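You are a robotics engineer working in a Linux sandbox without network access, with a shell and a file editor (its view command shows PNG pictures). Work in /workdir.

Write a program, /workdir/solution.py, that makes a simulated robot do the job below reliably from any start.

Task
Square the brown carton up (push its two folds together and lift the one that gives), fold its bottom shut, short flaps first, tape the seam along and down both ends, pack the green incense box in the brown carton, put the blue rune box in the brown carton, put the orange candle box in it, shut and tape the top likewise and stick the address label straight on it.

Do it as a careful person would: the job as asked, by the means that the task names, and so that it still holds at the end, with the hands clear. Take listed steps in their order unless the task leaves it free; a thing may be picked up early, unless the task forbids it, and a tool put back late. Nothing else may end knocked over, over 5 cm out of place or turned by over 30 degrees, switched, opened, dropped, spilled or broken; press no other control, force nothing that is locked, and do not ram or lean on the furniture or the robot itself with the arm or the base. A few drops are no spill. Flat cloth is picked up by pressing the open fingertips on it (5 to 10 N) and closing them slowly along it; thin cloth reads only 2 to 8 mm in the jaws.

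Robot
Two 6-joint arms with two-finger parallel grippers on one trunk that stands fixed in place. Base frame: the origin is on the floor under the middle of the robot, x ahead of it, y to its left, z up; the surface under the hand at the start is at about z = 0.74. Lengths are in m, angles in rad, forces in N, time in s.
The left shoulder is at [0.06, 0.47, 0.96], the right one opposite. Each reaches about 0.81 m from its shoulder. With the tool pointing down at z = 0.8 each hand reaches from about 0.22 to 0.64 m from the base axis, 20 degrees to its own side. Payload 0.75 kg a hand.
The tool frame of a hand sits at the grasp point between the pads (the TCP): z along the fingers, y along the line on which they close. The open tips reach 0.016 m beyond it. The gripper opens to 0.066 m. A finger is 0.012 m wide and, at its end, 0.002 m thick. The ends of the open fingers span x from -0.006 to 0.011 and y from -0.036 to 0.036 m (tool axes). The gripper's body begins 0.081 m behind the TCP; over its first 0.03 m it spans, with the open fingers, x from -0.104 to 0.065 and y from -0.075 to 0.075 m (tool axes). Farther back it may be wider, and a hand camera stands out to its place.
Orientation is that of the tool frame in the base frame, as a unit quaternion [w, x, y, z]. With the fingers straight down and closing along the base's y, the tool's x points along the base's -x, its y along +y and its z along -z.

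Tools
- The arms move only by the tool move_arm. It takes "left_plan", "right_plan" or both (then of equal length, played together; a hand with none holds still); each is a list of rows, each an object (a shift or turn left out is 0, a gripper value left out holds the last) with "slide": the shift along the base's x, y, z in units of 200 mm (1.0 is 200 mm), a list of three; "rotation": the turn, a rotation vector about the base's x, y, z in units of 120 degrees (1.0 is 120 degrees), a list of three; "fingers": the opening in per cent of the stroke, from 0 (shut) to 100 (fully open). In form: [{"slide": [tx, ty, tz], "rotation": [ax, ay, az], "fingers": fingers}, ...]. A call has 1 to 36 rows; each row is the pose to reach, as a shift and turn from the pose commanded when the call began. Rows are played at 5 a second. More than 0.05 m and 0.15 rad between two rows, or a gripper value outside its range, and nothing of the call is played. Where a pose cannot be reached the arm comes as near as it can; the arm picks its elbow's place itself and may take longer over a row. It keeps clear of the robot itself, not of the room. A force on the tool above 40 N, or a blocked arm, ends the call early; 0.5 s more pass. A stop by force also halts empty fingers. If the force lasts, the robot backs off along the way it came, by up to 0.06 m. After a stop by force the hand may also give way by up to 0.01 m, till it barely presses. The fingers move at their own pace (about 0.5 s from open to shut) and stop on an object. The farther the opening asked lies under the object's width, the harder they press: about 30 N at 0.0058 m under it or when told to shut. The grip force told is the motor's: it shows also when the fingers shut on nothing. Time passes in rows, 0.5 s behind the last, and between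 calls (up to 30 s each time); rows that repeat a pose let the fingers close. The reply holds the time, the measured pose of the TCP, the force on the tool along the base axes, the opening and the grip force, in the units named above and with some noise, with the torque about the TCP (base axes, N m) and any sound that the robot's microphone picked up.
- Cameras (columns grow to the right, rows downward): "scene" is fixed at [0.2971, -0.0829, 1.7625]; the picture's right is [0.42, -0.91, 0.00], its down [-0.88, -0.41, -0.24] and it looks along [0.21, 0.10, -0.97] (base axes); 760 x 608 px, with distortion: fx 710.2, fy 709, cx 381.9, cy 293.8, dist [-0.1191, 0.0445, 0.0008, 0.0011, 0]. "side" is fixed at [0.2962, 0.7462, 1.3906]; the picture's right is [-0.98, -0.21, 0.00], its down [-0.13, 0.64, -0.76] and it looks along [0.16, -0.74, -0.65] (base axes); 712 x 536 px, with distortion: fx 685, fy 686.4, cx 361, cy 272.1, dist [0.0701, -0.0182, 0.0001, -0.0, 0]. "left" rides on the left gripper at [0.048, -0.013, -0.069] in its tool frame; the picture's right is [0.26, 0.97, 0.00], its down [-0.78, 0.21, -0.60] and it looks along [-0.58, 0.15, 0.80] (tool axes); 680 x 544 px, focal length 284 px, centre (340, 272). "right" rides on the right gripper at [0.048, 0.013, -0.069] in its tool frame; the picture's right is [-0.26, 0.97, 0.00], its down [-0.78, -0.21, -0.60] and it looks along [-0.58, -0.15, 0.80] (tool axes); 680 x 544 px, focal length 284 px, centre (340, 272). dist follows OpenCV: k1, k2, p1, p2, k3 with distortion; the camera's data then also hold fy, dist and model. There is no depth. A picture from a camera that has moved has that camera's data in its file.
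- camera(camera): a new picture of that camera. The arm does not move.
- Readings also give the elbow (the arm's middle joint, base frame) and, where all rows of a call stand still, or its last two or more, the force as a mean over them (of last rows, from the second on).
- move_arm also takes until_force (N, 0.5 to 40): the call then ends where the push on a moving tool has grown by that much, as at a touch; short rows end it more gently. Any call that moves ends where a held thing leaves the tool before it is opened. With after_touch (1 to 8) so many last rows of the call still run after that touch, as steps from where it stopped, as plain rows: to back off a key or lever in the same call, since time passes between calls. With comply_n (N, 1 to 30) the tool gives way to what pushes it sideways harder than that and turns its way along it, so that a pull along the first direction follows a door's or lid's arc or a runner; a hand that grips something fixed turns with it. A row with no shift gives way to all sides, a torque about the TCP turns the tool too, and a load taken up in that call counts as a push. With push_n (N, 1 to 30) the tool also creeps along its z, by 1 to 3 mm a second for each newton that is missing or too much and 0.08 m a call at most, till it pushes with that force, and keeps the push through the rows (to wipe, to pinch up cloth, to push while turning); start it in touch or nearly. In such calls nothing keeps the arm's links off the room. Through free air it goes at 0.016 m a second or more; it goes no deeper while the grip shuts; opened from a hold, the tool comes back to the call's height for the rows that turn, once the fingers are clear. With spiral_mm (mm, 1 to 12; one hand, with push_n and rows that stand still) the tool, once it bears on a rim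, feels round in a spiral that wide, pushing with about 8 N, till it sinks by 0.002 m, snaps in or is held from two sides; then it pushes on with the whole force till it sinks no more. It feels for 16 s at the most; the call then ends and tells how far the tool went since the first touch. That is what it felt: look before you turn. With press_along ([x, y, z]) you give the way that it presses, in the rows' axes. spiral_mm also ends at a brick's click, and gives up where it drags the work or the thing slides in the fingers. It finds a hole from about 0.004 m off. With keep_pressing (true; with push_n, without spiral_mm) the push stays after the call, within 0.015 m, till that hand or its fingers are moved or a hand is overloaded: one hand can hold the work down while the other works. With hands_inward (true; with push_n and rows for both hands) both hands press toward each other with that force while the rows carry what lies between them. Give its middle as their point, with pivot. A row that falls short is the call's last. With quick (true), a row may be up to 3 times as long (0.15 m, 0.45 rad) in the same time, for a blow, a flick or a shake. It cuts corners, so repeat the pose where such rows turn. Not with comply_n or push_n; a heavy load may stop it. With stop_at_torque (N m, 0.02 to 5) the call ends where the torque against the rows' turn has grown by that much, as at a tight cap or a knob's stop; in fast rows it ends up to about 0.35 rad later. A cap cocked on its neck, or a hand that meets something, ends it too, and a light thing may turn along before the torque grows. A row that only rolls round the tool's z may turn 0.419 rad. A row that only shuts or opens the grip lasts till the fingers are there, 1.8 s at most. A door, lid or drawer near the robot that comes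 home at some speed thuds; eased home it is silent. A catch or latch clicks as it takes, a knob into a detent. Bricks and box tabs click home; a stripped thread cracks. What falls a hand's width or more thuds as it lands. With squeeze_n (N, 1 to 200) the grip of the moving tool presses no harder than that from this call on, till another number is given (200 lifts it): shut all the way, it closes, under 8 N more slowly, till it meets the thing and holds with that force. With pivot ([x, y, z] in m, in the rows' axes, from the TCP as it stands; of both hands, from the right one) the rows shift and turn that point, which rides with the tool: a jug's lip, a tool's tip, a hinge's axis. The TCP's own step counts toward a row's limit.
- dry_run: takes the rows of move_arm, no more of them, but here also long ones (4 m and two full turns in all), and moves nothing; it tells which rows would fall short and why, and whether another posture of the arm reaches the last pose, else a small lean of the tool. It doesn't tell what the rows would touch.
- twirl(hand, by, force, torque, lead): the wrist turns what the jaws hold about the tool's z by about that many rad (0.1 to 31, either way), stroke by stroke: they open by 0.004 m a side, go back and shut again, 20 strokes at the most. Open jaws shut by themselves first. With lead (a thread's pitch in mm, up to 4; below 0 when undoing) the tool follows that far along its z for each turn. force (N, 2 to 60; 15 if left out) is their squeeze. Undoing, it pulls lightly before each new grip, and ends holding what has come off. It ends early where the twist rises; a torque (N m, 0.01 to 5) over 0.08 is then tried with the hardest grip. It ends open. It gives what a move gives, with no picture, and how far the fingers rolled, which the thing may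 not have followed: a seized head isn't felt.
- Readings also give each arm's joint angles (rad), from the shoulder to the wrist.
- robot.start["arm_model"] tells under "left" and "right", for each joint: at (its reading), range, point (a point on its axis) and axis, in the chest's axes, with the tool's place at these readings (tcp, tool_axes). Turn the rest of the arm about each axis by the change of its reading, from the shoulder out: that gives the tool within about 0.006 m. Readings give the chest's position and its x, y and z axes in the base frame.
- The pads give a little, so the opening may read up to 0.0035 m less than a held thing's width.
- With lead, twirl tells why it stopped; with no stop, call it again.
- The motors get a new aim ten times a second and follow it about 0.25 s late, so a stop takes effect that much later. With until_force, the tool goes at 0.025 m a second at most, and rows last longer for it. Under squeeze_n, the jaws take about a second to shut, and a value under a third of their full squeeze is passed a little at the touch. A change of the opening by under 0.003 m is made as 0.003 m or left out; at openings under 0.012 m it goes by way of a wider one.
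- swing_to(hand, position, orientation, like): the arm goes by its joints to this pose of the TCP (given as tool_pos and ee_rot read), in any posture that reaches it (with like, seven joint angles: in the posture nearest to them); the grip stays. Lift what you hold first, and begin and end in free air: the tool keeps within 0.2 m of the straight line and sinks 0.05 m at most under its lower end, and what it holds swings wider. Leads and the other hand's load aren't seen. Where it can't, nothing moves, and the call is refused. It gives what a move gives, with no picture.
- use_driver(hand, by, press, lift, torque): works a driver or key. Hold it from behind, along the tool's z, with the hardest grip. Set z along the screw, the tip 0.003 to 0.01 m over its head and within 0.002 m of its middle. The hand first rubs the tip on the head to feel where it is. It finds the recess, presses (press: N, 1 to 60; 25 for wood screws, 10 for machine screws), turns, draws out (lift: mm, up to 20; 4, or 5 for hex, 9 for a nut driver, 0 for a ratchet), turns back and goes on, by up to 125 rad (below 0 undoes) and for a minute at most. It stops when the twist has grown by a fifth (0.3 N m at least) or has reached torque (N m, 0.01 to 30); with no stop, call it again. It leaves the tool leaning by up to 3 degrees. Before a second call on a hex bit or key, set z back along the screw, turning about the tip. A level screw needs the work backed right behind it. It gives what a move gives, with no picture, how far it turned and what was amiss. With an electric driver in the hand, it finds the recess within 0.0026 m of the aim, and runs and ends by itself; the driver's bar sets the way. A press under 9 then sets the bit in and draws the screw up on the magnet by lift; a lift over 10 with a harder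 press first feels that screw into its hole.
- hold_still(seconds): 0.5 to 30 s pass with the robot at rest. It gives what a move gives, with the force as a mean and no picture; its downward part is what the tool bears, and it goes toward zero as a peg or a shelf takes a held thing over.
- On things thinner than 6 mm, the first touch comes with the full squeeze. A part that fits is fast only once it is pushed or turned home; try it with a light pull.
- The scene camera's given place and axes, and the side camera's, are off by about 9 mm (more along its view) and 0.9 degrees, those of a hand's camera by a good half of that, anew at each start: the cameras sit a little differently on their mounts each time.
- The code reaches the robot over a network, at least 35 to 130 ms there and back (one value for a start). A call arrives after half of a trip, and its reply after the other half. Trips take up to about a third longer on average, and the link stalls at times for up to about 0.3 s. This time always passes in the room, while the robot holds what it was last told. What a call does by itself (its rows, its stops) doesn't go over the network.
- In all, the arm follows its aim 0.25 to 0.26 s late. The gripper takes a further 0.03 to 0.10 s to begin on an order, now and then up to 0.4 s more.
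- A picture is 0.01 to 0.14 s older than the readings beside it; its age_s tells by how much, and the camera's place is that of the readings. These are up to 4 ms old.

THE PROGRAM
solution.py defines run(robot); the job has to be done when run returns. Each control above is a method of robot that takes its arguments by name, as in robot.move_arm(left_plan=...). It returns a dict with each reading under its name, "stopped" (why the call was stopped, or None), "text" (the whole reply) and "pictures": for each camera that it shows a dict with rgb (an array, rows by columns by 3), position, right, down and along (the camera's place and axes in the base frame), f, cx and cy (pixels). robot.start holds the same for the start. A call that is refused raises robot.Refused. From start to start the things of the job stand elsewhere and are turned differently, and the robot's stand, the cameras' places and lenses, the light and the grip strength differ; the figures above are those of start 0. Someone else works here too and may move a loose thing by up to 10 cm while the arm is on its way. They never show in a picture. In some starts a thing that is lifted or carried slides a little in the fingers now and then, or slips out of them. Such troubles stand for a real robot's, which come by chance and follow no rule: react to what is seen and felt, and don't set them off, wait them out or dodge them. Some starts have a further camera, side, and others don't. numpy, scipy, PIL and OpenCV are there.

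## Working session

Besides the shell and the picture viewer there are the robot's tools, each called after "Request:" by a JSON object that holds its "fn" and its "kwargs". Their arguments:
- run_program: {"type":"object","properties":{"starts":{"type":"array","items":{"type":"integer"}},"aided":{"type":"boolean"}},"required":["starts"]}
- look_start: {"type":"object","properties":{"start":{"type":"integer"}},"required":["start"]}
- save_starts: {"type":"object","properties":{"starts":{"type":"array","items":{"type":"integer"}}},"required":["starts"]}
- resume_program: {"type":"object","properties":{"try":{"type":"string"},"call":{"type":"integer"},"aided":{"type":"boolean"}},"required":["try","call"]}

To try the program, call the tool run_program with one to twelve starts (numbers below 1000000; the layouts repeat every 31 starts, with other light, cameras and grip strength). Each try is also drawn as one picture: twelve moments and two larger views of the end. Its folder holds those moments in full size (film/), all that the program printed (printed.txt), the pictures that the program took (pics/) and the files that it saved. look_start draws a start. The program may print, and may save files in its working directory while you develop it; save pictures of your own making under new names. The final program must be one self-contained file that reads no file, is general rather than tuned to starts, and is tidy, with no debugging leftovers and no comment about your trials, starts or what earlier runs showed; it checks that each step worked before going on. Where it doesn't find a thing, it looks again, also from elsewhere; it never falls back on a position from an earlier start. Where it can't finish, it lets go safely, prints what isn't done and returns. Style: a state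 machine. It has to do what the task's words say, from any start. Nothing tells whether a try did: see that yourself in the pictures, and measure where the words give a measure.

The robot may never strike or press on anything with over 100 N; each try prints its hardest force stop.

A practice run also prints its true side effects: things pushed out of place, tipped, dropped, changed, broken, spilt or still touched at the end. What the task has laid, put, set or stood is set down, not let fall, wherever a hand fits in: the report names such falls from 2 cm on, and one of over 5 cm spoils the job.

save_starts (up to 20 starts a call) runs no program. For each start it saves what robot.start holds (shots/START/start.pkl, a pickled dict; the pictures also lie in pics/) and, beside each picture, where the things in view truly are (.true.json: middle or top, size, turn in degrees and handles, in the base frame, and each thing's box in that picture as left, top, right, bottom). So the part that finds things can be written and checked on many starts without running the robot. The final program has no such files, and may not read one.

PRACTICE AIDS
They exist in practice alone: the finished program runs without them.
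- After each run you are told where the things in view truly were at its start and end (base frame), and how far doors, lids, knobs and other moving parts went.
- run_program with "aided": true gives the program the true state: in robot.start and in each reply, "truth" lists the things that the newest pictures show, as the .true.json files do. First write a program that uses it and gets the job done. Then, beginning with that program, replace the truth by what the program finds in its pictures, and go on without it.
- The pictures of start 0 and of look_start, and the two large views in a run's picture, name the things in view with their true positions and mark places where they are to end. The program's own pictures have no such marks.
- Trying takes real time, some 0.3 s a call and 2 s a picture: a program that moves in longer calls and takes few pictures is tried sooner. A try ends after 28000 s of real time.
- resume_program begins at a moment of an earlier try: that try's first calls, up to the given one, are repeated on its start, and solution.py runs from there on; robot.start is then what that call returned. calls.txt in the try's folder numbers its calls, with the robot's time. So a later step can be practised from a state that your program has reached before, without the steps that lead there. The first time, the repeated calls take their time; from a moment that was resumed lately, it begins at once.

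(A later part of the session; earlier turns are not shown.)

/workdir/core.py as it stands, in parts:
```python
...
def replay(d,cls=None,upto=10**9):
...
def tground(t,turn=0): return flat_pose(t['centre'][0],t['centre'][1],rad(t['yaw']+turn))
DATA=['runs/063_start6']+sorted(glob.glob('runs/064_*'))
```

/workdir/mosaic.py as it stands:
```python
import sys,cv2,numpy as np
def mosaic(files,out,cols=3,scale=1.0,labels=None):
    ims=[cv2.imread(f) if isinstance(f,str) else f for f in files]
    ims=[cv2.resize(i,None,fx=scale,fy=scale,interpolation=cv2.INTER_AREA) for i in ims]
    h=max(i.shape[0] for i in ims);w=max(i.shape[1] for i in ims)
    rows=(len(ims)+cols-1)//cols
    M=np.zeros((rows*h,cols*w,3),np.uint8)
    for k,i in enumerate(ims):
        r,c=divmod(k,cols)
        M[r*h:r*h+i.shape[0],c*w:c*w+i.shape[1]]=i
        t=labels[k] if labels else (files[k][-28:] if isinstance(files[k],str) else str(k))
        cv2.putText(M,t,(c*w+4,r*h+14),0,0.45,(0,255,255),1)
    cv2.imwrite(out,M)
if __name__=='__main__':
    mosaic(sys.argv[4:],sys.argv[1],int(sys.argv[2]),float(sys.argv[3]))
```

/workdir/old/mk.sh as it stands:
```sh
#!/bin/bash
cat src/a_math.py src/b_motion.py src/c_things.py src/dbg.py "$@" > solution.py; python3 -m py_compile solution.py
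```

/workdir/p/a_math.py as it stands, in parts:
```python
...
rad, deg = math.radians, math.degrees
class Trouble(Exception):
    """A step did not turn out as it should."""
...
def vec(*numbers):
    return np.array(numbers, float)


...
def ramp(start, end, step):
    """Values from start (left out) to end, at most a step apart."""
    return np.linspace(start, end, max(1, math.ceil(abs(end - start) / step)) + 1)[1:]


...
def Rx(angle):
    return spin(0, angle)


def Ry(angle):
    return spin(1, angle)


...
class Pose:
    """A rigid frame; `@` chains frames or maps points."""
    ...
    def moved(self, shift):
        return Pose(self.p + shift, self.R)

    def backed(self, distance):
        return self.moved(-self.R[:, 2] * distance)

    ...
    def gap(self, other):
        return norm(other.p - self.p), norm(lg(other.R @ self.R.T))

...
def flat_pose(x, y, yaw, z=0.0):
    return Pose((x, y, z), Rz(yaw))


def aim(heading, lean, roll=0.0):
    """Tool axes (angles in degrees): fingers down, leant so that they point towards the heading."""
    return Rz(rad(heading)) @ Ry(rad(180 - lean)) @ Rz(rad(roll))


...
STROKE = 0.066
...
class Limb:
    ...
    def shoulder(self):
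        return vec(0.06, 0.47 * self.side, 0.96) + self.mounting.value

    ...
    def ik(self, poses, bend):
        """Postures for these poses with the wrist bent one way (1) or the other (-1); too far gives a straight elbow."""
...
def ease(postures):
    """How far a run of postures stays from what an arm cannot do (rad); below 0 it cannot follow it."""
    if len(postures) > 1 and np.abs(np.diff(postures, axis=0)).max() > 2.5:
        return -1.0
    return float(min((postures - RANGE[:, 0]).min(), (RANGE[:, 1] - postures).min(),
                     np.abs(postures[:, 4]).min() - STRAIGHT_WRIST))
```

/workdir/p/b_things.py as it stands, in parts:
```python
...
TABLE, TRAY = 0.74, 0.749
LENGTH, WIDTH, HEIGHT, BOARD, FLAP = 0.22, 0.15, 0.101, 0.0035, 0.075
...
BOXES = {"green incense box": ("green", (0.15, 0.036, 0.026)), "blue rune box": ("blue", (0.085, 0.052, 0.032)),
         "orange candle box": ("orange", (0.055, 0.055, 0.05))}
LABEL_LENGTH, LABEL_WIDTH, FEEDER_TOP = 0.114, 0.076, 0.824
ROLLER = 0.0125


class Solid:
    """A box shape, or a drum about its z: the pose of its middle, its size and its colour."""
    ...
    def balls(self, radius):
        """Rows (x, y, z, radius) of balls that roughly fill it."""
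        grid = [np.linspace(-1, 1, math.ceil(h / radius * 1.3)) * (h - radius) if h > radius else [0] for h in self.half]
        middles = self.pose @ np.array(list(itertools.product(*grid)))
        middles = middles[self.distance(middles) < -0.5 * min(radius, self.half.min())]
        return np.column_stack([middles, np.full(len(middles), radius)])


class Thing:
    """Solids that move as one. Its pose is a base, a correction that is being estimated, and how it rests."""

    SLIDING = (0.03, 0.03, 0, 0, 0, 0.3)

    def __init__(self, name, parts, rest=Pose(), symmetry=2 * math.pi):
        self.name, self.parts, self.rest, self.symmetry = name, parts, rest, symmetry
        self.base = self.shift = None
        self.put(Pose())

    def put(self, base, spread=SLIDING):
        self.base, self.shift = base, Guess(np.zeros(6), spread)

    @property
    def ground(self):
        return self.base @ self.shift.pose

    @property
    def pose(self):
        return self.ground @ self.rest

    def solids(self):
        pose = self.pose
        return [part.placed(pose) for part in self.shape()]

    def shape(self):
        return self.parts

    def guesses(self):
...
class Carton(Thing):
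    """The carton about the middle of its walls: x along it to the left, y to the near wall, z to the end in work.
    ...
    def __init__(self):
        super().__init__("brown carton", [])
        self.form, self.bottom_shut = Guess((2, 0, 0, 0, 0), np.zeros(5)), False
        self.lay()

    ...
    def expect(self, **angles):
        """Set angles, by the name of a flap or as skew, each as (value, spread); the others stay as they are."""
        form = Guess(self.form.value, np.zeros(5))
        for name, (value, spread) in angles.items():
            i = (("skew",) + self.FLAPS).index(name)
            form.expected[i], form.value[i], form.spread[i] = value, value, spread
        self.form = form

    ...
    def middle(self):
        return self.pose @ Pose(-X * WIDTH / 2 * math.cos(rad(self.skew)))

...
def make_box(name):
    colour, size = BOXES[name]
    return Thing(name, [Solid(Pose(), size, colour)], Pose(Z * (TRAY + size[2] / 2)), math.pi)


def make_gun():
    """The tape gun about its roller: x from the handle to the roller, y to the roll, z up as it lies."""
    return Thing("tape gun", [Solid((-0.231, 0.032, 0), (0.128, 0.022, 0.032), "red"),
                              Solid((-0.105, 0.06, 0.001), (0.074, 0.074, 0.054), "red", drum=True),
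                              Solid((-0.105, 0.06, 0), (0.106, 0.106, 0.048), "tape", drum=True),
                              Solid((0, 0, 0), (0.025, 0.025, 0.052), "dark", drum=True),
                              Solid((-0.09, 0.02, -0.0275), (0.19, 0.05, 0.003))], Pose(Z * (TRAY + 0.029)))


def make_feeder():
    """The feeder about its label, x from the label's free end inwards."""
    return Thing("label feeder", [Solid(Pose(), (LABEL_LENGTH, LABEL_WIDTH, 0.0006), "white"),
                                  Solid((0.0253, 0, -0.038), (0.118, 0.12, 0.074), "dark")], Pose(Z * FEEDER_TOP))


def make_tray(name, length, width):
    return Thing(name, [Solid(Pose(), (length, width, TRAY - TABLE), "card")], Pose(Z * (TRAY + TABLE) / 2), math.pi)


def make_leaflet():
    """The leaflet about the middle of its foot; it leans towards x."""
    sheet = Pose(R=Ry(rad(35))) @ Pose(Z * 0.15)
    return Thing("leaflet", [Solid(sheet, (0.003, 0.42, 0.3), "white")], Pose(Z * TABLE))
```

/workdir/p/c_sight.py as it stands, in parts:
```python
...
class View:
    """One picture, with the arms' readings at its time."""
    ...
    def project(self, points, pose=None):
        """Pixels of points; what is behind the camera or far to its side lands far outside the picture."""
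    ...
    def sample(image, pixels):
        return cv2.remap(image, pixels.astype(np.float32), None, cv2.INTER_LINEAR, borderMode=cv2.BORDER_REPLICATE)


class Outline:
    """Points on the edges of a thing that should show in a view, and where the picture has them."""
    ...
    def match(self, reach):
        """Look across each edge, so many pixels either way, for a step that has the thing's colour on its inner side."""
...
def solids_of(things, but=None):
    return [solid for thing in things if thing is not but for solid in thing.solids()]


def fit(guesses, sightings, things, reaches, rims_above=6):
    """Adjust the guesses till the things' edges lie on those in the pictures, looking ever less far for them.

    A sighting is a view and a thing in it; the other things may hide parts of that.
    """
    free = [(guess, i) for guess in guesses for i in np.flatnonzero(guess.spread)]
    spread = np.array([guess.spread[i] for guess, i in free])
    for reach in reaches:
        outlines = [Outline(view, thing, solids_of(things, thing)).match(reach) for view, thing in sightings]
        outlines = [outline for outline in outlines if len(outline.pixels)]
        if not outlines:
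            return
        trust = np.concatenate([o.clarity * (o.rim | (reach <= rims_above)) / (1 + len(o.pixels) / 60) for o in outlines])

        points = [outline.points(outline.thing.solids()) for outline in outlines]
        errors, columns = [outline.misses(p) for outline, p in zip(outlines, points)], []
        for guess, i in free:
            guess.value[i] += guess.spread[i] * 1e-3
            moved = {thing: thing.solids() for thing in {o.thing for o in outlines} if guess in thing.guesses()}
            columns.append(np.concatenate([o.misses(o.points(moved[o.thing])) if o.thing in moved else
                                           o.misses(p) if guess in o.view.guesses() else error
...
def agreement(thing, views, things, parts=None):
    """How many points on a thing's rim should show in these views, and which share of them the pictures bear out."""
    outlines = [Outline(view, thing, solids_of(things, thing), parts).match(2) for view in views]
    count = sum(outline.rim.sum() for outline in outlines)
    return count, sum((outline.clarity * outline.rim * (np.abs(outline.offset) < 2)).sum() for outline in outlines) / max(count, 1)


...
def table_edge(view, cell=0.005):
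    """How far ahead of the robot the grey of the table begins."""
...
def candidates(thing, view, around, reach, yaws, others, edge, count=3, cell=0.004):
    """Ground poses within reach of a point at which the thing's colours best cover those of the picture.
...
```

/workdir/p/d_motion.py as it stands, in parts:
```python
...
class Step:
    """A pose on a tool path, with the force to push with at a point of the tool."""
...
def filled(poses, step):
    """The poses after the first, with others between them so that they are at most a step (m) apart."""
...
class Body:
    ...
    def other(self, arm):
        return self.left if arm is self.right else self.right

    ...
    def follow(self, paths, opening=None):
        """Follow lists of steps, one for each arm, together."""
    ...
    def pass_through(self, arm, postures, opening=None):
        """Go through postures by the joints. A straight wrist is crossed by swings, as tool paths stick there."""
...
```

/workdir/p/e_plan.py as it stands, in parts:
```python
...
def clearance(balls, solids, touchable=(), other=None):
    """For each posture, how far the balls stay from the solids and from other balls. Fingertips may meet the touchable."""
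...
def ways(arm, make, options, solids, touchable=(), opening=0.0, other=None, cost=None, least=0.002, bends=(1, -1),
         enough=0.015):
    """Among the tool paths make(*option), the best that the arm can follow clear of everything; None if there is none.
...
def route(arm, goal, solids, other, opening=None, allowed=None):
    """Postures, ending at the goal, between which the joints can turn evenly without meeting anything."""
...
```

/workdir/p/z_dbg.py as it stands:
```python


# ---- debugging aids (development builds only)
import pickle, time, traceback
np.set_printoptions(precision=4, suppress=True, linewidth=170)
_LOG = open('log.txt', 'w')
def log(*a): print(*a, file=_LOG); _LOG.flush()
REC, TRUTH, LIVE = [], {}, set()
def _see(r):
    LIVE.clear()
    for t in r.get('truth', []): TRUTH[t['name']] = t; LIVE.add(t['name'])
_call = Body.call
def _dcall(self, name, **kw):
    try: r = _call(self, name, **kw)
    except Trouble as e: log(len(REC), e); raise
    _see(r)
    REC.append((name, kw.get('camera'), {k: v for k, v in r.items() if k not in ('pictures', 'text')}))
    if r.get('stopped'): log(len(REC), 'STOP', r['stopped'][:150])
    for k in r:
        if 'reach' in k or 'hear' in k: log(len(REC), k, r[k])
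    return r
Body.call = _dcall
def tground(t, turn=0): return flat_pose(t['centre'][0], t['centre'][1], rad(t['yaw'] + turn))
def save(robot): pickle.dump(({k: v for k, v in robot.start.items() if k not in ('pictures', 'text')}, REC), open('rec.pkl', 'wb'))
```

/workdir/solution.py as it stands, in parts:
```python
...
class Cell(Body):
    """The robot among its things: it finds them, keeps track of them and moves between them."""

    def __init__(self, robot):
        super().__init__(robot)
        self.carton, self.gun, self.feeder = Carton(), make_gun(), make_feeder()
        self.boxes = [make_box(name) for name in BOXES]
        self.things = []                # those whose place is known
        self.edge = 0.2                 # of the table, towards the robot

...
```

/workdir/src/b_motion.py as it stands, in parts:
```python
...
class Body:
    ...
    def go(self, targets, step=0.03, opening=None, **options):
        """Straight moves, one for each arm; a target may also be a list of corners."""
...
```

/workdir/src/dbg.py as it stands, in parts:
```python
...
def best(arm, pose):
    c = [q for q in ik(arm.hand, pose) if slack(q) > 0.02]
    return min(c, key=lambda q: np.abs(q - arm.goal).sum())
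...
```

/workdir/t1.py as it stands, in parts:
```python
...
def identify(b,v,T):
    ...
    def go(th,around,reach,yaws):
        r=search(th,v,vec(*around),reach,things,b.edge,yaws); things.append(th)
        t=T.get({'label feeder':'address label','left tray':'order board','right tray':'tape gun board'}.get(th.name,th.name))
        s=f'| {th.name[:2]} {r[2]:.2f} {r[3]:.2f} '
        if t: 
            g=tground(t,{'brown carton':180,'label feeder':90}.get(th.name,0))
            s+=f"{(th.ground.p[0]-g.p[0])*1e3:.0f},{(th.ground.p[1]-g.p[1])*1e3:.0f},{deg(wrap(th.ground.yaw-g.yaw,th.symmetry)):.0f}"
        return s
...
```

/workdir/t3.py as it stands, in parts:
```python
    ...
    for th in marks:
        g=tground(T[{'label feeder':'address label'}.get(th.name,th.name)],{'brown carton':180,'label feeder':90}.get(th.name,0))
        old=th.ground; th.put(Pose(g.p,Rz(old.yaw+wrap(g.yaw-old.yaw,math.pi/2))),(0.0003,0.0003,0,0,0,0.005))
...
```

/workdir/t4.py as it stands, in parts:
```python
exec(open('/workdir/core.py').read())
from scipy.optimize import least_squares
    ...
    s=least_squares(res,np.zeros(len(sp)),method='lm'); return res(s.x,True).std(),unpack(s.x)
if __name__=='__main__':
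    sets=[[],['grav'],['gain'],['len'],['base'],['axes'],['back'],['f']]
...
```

```bash
cd /workdir; python3 - <<'E'
s=open('p/b_things.py').read()
a=s.index('def make_gun'); s=s[:a]+'''def make_gun():
    """The tape gun about its roller: x from the handle to the roller, y to the roll, z up as it lies."""
    return Thing("tape gun", [Solid((-0.229, 0.032, 0), (0.129, 0.02, 0.03), "red"),
                              Solid((-0.105, 0.059, 0), (0.074, 0.074, 0.05), "red", drum=True),
                              Solid((-0.105, 0.059, 0), (0.107, 0.107, 0.048), "tape", drum=True),
                              Solid((0, 0, 0), (0.025, 0.025, 0.052), "dark", drum=True),
                              Solid((-0.09, 0.02, -0.0275), (0.19, 0.05, 0.003))], Pose(Z * (TRAY + 0.029)))


def make_feeder():
    """The feeder about its label, x from the label's free end inwards."""
    return Thing("label feeder", [Solid(Pose(), (LABEL_LENGTH, LABEL_WIDTH, 0.0006), "white"),
                                  Solid((0.03, 0, -0.0385), (0.109, 0.118, 0.073), "dark")], Pose(Z * FEEDER_TOP))


def make_tray(name, length, width):
    return Thing(name, [Solid(Pose(), (length, width, TRAY - TABLE), "card")], Pose(Z * (TRAY + TABLE) / 2), math.pi)


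def make_leaflet():
    """The leaflet about the middle of its foot; it leans towards x."""
    sheet = Pose(R=Ry(rad(30))) @ Pose(Z * 0.15)
    return Thing("leaflet", [Solid(sheet, (0.003, 0.42, 0.3), "white")], Pose(Z * (TABLE + 0.004)))
'''
s=s.replace('''    def shape(self):
        return self.parts
''','''    @property
    def centre(self):
        return np.mean([solid.pose.p for solid in self.solids()], axis=0)

    def shape(self):
        return self.parts
''')
s=s.replace('''    SLIDING = (0.03, 0.03, 0, 0, 0, 0.3)

''','').replace('spread=SLIDING','spread=ROUGHLY')
s=s.replace('''ROLLER = 0.0125
''','''ROLLER = 0.0125
ROUGHLY, CLOSELY = (0.03, 0.03, 0, 0, 0, 0.3), (0.004, 0.004, 0, 0, 0, 0.04)       # spreads of a pose on a level top
''')
open('p/b_things.py','w').write(s)
s=open('p/c_sight.py').read()
s=s.replace('''    outlines = [Outline(view, thing, solids_of(things, thing), parts).match(2) for view in views]
    count = sum(outline.rim.sum() for outline in outlines)
    return count, sum((outline.clarity * outline.rim * (np.abs(outline.offset) < 2)).sum() for outline in outlines) / max(count, 1)
''','''    outlines = [Outline(view, thing, solids_of(things, thing), parts).match(3) for view in views]
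    borne_out = sum((outline.clarity * outline.rim * (np.abs(outline.offset) < 3)).sum() for outline in outlines)
    return borne_out / max(sum(outline.rim.sum() for outline in outlines), 20)
''').replace('''"""How many points on a thing's rim should show in these views, and which share of them the pictures bear out."""''','''"""The share of a thing's rim, as it should show in these views, that the pictures bear out."""''')
s=s.replace('''def fit(guesses, sightings, things, reaches, rims_above=6):
    """Adjust the guesses till the things' edges lie on those in the pictures, looking ever less far for them.

    A sighting is a view and a thing in it; the other things may hide parts of that.
    """
''','''def fit(sought, views, things, reaches, calibrate=False):
    """Adjust the sought things till their edges lie on those in the pictures, looking ever less far for these.

    The other things may hide parts of them. To calibrate is to adjust the arms and cameras along with them.
    """
    guesses = dict.fromkeys(guess for owner in sought + (views if calibrate else []) for guess in owner.guesses())
    sightings = list(itertools.product(views, sought))
''')
s=s.replace('''        outlines = [Outline(view, thing, solids_of(things, thing)).match(reach) for view, thing in sightings]
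        outlines = [outline for outline in outlines if len(outline.pixels)]
''','''        others = {thing: solids_of(things, thing) for thing in sought}
        outlines = [Outline(view, thing, others[thing]).match(reach) for view, thing in sightings]
        outlines = [outline for outline in outlines if len(outline.pixels) > 5]
        sightings = [(outline.view, outline.thing) for outline in outlines]
''').replace('(reach <= rims_above)','(reach <= 6)')
open('p/c_sight.py','w').write(s)
E
cat > p/f_cell.py <<'E'


# ------------------------------------------------------------------ the workplace

REST = vec(1.1, -0.45, 2.2, 0, 1.1, 0)
STUDIES = ((-10, 30, 0), (-20, 0, 0), (-50, 0, 0), (-50, 10, 90), (-50, 30, 0), (-50, 10, -90), (-80, 35, 0), (-90, 0, 0))
SURE = 0.6              # from this agreement on a thing counts as seen


def around(*axes):
    """All combinations of these values; the first of each axis is the one liked best."""
    return list(itertools.product(*axes))


def strays(best, weights):
    """A cost for options that grows with their distance from the best one."""
    return lambda *option: float(np.abs(np.subtract(option, best)) @ weights)


class Cell(Body):
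    """The robot among its things: it finds them, keeps track of them and moves between them."""

    def __init__(self, robot):
        super().__init__(robot)
        self.carton, self.gun, self.feeder, self.leaflet = Carton(), make_gun(), make_feeder(), make_leaflet()
        self.boxes = [make_box(name) for name in BOXES]
        self.trays = [make_tray("order board", 0.19, 0.26), make_tray("tape gun board", 0.27, 0.34)]
        self.things = []                # those that stand at a known place
        self.edge = 0.2                 # of the table, towards the robot

    # -------------------------------------------------------------- getting about

    @property
    def table(self):
        return Solid((self.edge + 0.5, 0, TABLE - 0.05), (1, 3, 0.1))

    def surroundings(self, *but):
        """What must not be touched, but for the table."""
        room = [Solid((-0.1, 0, 0.73), (0.6, 1.6, 0.2)), Solid((self.edge + 0.7, 0, 1.2), (0.2, 3, 1))]
        return room + solids_of([thing for thing in self.things if thing not in but])

    def obstacles(self, *but):
        return [self.table] + self.surroundings(*but)

    def travel(self, arm, posture, opening=None, allowed=None):
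        postures = route(arm, posture, self.obstacles(), self.other(arm).balls(), opening, allowed)
        self.pass_through(arm, postures, opening)

    def rest(self, *arms):
        for arm in arms or self.arms:
            if np.abs(arm.goal - REST).max() > 0.01:
                self.travel(arm, REST)

    def withdraw(self, arm):
        """Draw the fingers back from whatever they are at, as far as the arm can follow."""
        here, solids = arm.aim, self.obstacles()
        ends = [here.backed(back).moved(Z * up) for back, up in ((0.05, 0.04), (0.06, 0), (0.03, 0.02), (0, 0.05))]
        for end in ends:
            postures = arm.ik(filled([here, end], 0.01), np.sign(arm.goal[4]))
            room = clearance(arm.balls(postures), solids, (), self.other(arm).balls())
            if ease(np.vstack([arm.goal, postures])) > -0.1 and room[-1] >= min(room[0], 0.01):
                return self.go({arm: Step(end)}, 0.01)

    # -------------------------------------------------------------- looking

    def glance(self, arm, target, distance, heading, lean, roll=0):
        """A picture from a hand's camera with the target just over the fingers, taken from about these angles."""
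        ahead = arm.camera.mount @ (Rx(rad(20)) @ Z * distance)

        def pose(turn, tilt, farther):
            axes = aim((heading + turn) * arm.side, lean + tilt, roll * arm.side)
            return [Step(Pose(target - axes @ ahead, axes)).backed(farther)]

        way = ways(arm, pose, around((0, -15, 15, -30, 30), (0, 10, -10, 20, 35), (0, 0.05)), self.obstacles(), (), STROKE,
                   self.other(arm).balls(), strays((0, 0, 0), (0.004, 0.006, 2)), least=0.02, enough=0.03)
        if way is None:
            return []
        self.travel(arm, way.start, STROKE)
        return [self.picture(arm.camera)]

    def visit(self, arm, point, distance=0.26):
        """A picture of a place from the side of the arm's shoulder."""
        towards = point - arm.shoulder
        return self.glance(arm, point, distance, deg(math.atan2(towards[1], towards[0])) * arm.side, 10)

    def arm_for(self, thing):
        return self.left if thing.centre[1] > 0 else self.right

    def track(self, thing, views, spread=ROUGHLY, reaches=(12, 6, 3, 2)):
        """Correct a thing's pose from where it is thought to be; tells how well the pictures then agree."""
        thing.put(thing.ground, spread)
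        fit([thing], views, self.things, reaches)
        return agreement(thing, views, self.things)

    def search(self, thing, views, near, reach, yaws=None, refine=None):
        """Look for a thing by its colours within reach of a point; tells how well the best find agrees."""
        yaws = ramp(0, thing.symmetry, rad(8)) if yaws is None else yaws
        finds = []
        for score, ground in candidates(thing, views[0], near, reach, yaws, solids_of(self.things, thing), self.edge):
            thing.put(ground)
            share = (refine or self.track)(thing, views)
            finds.append((share + score, share * (score > 0.1), thing.ground, [g.value.copy() for g in thing.guesses()[1:]]))
        _, share, ground, values = max(finds, key=lambda find: find[0])
        thing.put(ground)
        for guess, value in zip(thing.guesses()[1:], values):
            guess.value = value
        return share

    def find(self, thing, view, near=(0.5, 0), reach=0.7, yaws=None):
        """Find a thing in the scene camera's view, else from the hands, and count it among the known ones."""
        found = self.search(thing, [view], near, reach, yaws) > SURE
        for x, y in around((0.5, 0.35, 0.65), (0.4, -0.45, 0.05, -0.65)):
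            if not found and max(abs(x - near[0]), abs(y - near[1])) < reach + 0.2:
                views = self.visit(self.left if y > 0 else self.right, vec(x, y, TABLE), 0.36)
                found = bool(views) and self.search(thing, views, (x, y), 0.2, yaws) > SURE
        if not found:
            raise Trouble(f"the {thing.name} is not to be seen")
        if thing not in self.things:
            self.things.append(thing)

    def spot(self, thing):
        """Make sure where a thing on a tray is, from the scene camera and from a hand."""
        view = self.picture(self.scene)
        if self.track(thing, [view], CLOSELY, (4, 2)) < SURE:
            self.rest()
            self.find(thing, self.picture(self.scene))
        if self.track(thing, self.visit(self.arm_for(thing), thing.centre), CLOSELY, (8, 4, 2)) < SURE:
            raise Trouble(f"the {thing.name} is not where it was")

    def confirm(self, thing, cameras):
        """A last look before touching a thing: follow it by millimetres, but give up if it has been moved."""
        before = thing.ground
        share = self.track(thing, [self.picture(camera) for camera in cameras], CLOSELY, (8, 4, 2))
        if share < SURE * 0.8 or before.gap(thing.ground)[0] > 0.012:
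            thing.put(before)
            raise Trouble(f"the {thing.name} is not where it was")

    def orient_flat_carton(self, view):
        """Lying flat it has the same outline either way round; the slots between its flaps tell which it is."""
        carton, depths = self.carton, []
        grounds = [carton.ground, carton.ground @ flat_pose(-WIDTH, 0, math.pi)]
        across = np.array([[(LENGTH / 2 - WIDTH + x, y, TABLE + 0.011) for y in np.r_[-0.115:-0.06:8j, 0.06:0.115:8j]]
                           for x in np.r_[-0.012:0.012:25j]])
        for ground in grounds:
            light = View.sample(view.light, view.project(ground @ across)).mean(1)
            depths.append(light.min() / np.median(light))
        carton.put(grounds[int(np.argmin(depths))])

    def survey(self):
        """Find everything, and learn from many views of it how the arms and cameras are off."""
        self.things = []
        view = self.picture(self.scene)
        self.edge = table_edge(view)
        if self.search(self.leaflet, [view], (self.edge + 0.47, 0), 0.15, np.radians(np.r_[-36:37:6])) > SURE / 2:
            self.things.append(self.leaflet)
        for thing in self.boxes + [self.feeder, self.gun]:
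            self.find(thing, view)
        for tray, thing in zip(self.trays, (self.feeder, self.gun)):
            if self.search(tray, [view], thing.centre, 0.13) > SURE / 2:
                self.things.append(tray)
        self.find(self.carton, view, (0.45, 0), 0.25)
        self.orient_flat_carton(view)

        marks, tours = [self.carton, self.feeder] + self.boxes, []
        for arm in self.arms:
            tour = [v for angles in STUDIES for v in self.glance(arm, self.carton.centre + Y * arm.side * 0.05, 0.29, *angles)]
            tour += [v for thing in marks[1:] + [self.gun] if self.arm_for(thing) is arm for v in self.visit(arm, thing.centre)]
            tours.append(tour)
            self.rest(arm)
        later = self.picture(self.scene)
        for thing in marks + [self.gun]:
            if agreement(thing, [later], self.things) < agreement(thing, [view], self.things) - 0.25:
                raise Trouble(f"the {thing.name} has been moved")
        self.calibrate([view], tours, marks)

    def calibrate(self, views, tours, marks):
        for tour in tours:
            for count, reaches in ((1, (45, 30, 18, 10, 6)), (2, (15, 8)), (4, (15, 8, 5)), (len(tour), (12, 6))):
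                fit(marks, views + tour[:count], self.things, reaches, calibrate=True)
            views = views + tour
        fit([thing for thing in self.things if thing not in marks], views, self.things, (30, 15, 6))
        fit(self.things, views, self.things, (8, 4, 2.5, 2), calibrate=True)
        self.edge = table_edge(views[0])
        if min(np.median([agreement(self.carton, [view], self.things) for view in tour]) for tour in tours) < SURE:
            for guess in {guess for view in views for guess in view.guesses()}:
                guess.value[:] = 0
            raise Trouble("the hands' pictures do not fit together")

    # -------------------------------------------------------------- the carton

    def scan(self, views, index, values, parts):
        """Set one of the carton's angles to the value at which the edges of these parts show best."""
        form, others, scores = self.carton.form, solids_of(self.things, self.carton), []
        for value in values:
            form.value[index] = value
            outlines = [Outline(view, self.carton, others, parts).match(5) for view in views]
            scores.append(sum(((o.clarity * np.exp(-(o.offset / 6) ** 2) - 0.35) * (0.6 + 0.4 * o.rim)).sum() for o in outlines)
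                          - 2 * abs(value - form.expected[index]) / form.spread[index])
        form.value[index] = values[int(np.argmax(scores))]

    def read_carton(self, carton, views):
        """Fit the carton's pose and those of its angles that are in doubt."""
        form = carton.form
        form.value = form.expected.copy()
        self.track(carton, views, ROUGHLY, (24, 14, 8))
        for index in np.flatnonzero(form.spread > 5):
            values = np.arange(-96, 131, 4.0) if index else np.arange(2, 111, 4.0)
            values = values[np.abs(values - form.expected[index]) <= 3 * form.spread[index]]
            self.scan(views, index, values, [3 + index] if index else None)
        return self.track(carton, views, ROUGHLY, (8, 5, 3, 2))

    def watch(self, **angles):
        """Look at the carton from above and from both sides. The angles are those that may have changed."""
        carton = self.carton
        carton.expect(**angles)
        views = [view for arm in self.arms for view in self.glance(arm, carton.middle.p + Z * 0.03, 0.38, -75, 38)]
        views, before = [self.picture(self.scene)] + views, carton.ground
        share = self.read_carton(carton, views)
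        if share < 0.72:
            kept = carton.ground, carton.form.value.copy()
            carton.form.value = carton.form.expected.copy()
            carton.put(before)
            found = self.search(carton, views, carton.centre, 0.16, before.yaw + np.radians(np.r_[-80:81:8]), self.read_carton)
            if found < share:
                carton.put(kept[0])
                carton.form.value = kept[1]
            share = max(share, found)
        carton.expect()
        if share < SURE:
            raise Trouble("the carton is not as expected")
        return views
E
cat > t2.py <<'E'
exec(open('/workdir/core.py').read())
class Off(Cell):
    def picture(s,c): return s.V.pop(0) if len(s.V)>1 else s.V[0]
    def rest(s,*a): pass
    def glance(s,arm,*a,**k): return [s.V.pop(0)] if s.V[0].camera.arm is arm else []
if __name__=='__main__':
  for d in [DATA[int(i)] for i in sys.argv[1:]]:
    t0=time.process_time(); b,V,T=replay(d,Off); b.V=V+[V[0]]; b.survey(); s=f'{d[-2:]} {time.process_time()-t0:.0f}s n={len(b.things)} edge {b.edge:.3f}'
    for th in [b.carton]+b.boxes+[b.feeder]+b.trays:
        n={'label feeder':'address label'}.get(th.name,th.name)
        if n in T: g=tground(T[n],{'brown carton':180,'label feeder':90}.get(th.name,0)); s+=f"| {(th.ground.p[0]-g.p[0])*1e3:.0f},{(th.ground.p[1]-g.p[1])*1e3:.0f}"
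    print(s,[round(agreement(t,V,b.things),2) for t in b.things],np.sort([agreement(b.carton,[x],b.things) for x in V[1:]])[[1,4,10]].round(2),(b.left.mounting.value*1e3).round(),(b.right.mounting.value*1e3).round())
E
export OMP_NUM_THREADS=1 OPENBLAS_NUM_THREADS=1
(python3 t2.py 0 1 2 3 4 > /tmp/a.txt 2>&1 &  python3 t2.py 5 6 7 8 9 10 > /tmp/b.txt 2>&1; wait); cat /tmp/a.txt /tmp/b.txt | sed 's/np.float64//g' | tail -20
```

```text
t6 21s n=9 edge 0.290| -1,2| -0,3| -1,3| -1,2| -1,3| -1,3| -2,2 [(0.88), (0.93), (0.92), (0.94), (0.95), (0.85), (0.95), (0.95), (0.97)] [0.81 0.92 1.  ] [-2. -0.  1.] [2. 2. 0.]
31 21s n=9 edge 0.285| -4,0| -5,0| -5,-0| -5,-1| -4,0| -4,0| -5,-1 [(0.93), (0.91), (0.96), (0.92), (0.98), (0.89), (0.96), (0.95), (0.97)] [0.89 0.9  0.99] [-0. -0.  2.] [-0. -2.  0.]
32 22s n=9 edge 0.240| 0,-0| -1,-1| 2,0| 2,-1| -2,-1| -1,0| 1,-0 [(0.93), (0.83), (0.95), (0.89), (0.95), (0.85), (0.95), (0.86), (0.95)] [0.55 0.83 0.96] [ 3. -1.  2.] [-5.  1. -1.]
34 20s n=9 edge 0.330| -7,2| -9,2| -7,2| -8,2| -8,2| -9,2| -8,2 [(0.88), (0.73), (0.93), (0.83), (0.92), (0.82), (0.93), (0.96), (0.88)] [0.7  0.76 0.88] [-5. -4. -3.] [ 1.  1. -2.]
36 21s n=9 edge 0.340| -0,4| -4,3| 4,5| 4,5| -4,4| -4,4| 3,5 [(0.89), (0.98), (0.98), (0.97), (0.97), (0.92), (0.95), (0.91), (0.96)] [0.42 0.92 0.96] [5. 1. 2.] [-1. -3.  1.]
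40 23s n=9 edge 0.295| 6,6| 5,7| 8,6| 9,4| 5,7| 5,7| 7,5 [(0.95), (0.85), (0.94), (0.94), (0.96), (0.86), (0.94), (0.93), (0.95)] [0.2  0.84 0.95] [-2.  0. -1.] [3. 2. 1.]
44 22s n=9 edge 0.285| -5,-0| -7,-0| -2,2| -2,1| -7,0| -6,0| -3,1 [(0.88), (0.84), (0.91), (0.95), (0.94), (0.89), (0.96), (0.91), (0.94)] [0.45 0.84 0.94] [-1. -1.  2.] [-4. -1. -1.]
48 21s n=9 edge 0.245| 1,0| 2,-0| 0,0| -0,0| 3,0| 3,2| 0,1 [(0.94), (0.91), (0.9), (0.86), (0.97), (0.85), (0.94), (0.88), (0.93)] [0.76 0.9  0.96] [-2.  1. -1.] [ 3. -1. -3.]
53 23s n=9 edge 0.245| 3,-4| 5,-4| 1,-5| 1,-5| 6,-5| 5,-4| 0,-5 [(0.95), (0.93), (0.97), (0.92), (0.99), (0.86), (0.95), (0.92), (0.95)] [0.82 0.87 0.97] [ 0. -0.  1.] [-0. -1.  1.]
56 22s n=9 edge 0.290| 0,-1| 1,-0| -0,-1| -1,-1| 1,0| 1,-0| -1,-0 [(0.88), (0.97), (0.98), (0.93), (0.98), (0.89), (0.94), (0.9), (0.97)] [0.9  0.93 0.99] [ 2. -2.  2.] [-2.  2.  1.]
Traceback (most recent call last):
  File "/workdir/t2.py", line 8, in <module>
    t0=time.process_time(); b,V,T=replay(d,Off); b.V=V+[V[0]]; b.survey(); s=f'{d[-2:]} {time.process_time()-t0:.0f}s n={len(b.things)} edge {b.edge:.3f}'
                                                               ~~~~~~~~^^
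  File "/workdir/p/f_cell.py", line 157, in survey
    self.find(thing, view)
    ~~~~~~~~~^^^^^^^^^^^^^
  File "/workdir/p/f_cell.py", line 117, in find
    raise Trouble(f"the {thing.name} is not to be seen")
Trouble: the tape gun is not to be seen
```

```bash
cd /workdir; ls; ls p ex src; wc -l p/*.py; cat mk.sh; nproc; free -g
```

```text
__pycache__
an1.py
an10.py
an11.py
an12.py
an2.py
an3.py
an4.py
an5.py
an6.py
an7.py
an8.py
an9.py
core.py
crop.py
ex
last.sh
lib.py
mk.sh
mosaic.py
old
p
pics
runs
sent.py
shots
show.sh
sl.sh
solution.py
src
start0
t1.py
t2.py
t3.py
t4.py
t5.py
v
ex:
cl.py
cl2.py
d1.py
e10.py
e11.py
e12.py
e13.py
e14.py
e15.py
e16.py
e17.py
e18.py
e19.py
e2.py
e20.py
e21.py
e22.py
e23.py
e24.py
e25.py
e26.py
e27.py
e28.py
e29.py
e3.py
e30.py
e31.py
e32.py
e33.py
e34.py
e35.py
e36.py
e37.py
e38.py
e39.py
e4.py
e40.py
e41.py
e42.py
e5.py
e6.py
e7.py
e8.py
e9.py
fl.py
fl2.py
fl3.py
fold.py
gun.py
gun2.py
lb.py
pk.py
sent.py
sq.py
tp.py

p:
a_math.py
b_things.py
c_sight.py
d_motion.py
e_plan.py
f_cell.py
z_dbg.py

src:
a_math.py
b_motion.py
base0.py
bot0.py
c_things.py
cam0.py
dbg.py
kin.py
  232 p/a_math.py
  202 p/b_things.py
  283 p/c_sight.py
  215 p/d_motion.py
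   97 p/e_plan.py
  231 p/f_cell.py
   24 p/z_dbg.py
 1284 total
#!/bin/bash
cat p/[a-y]_*.py p/z_dbg.py "$@" > solution.py; python3 -m py_compile solution.py
2
               total        used        free      shared  buff/cache   available
Mem:               3           0           3           0           0           3
Swap:              0           0           0
```

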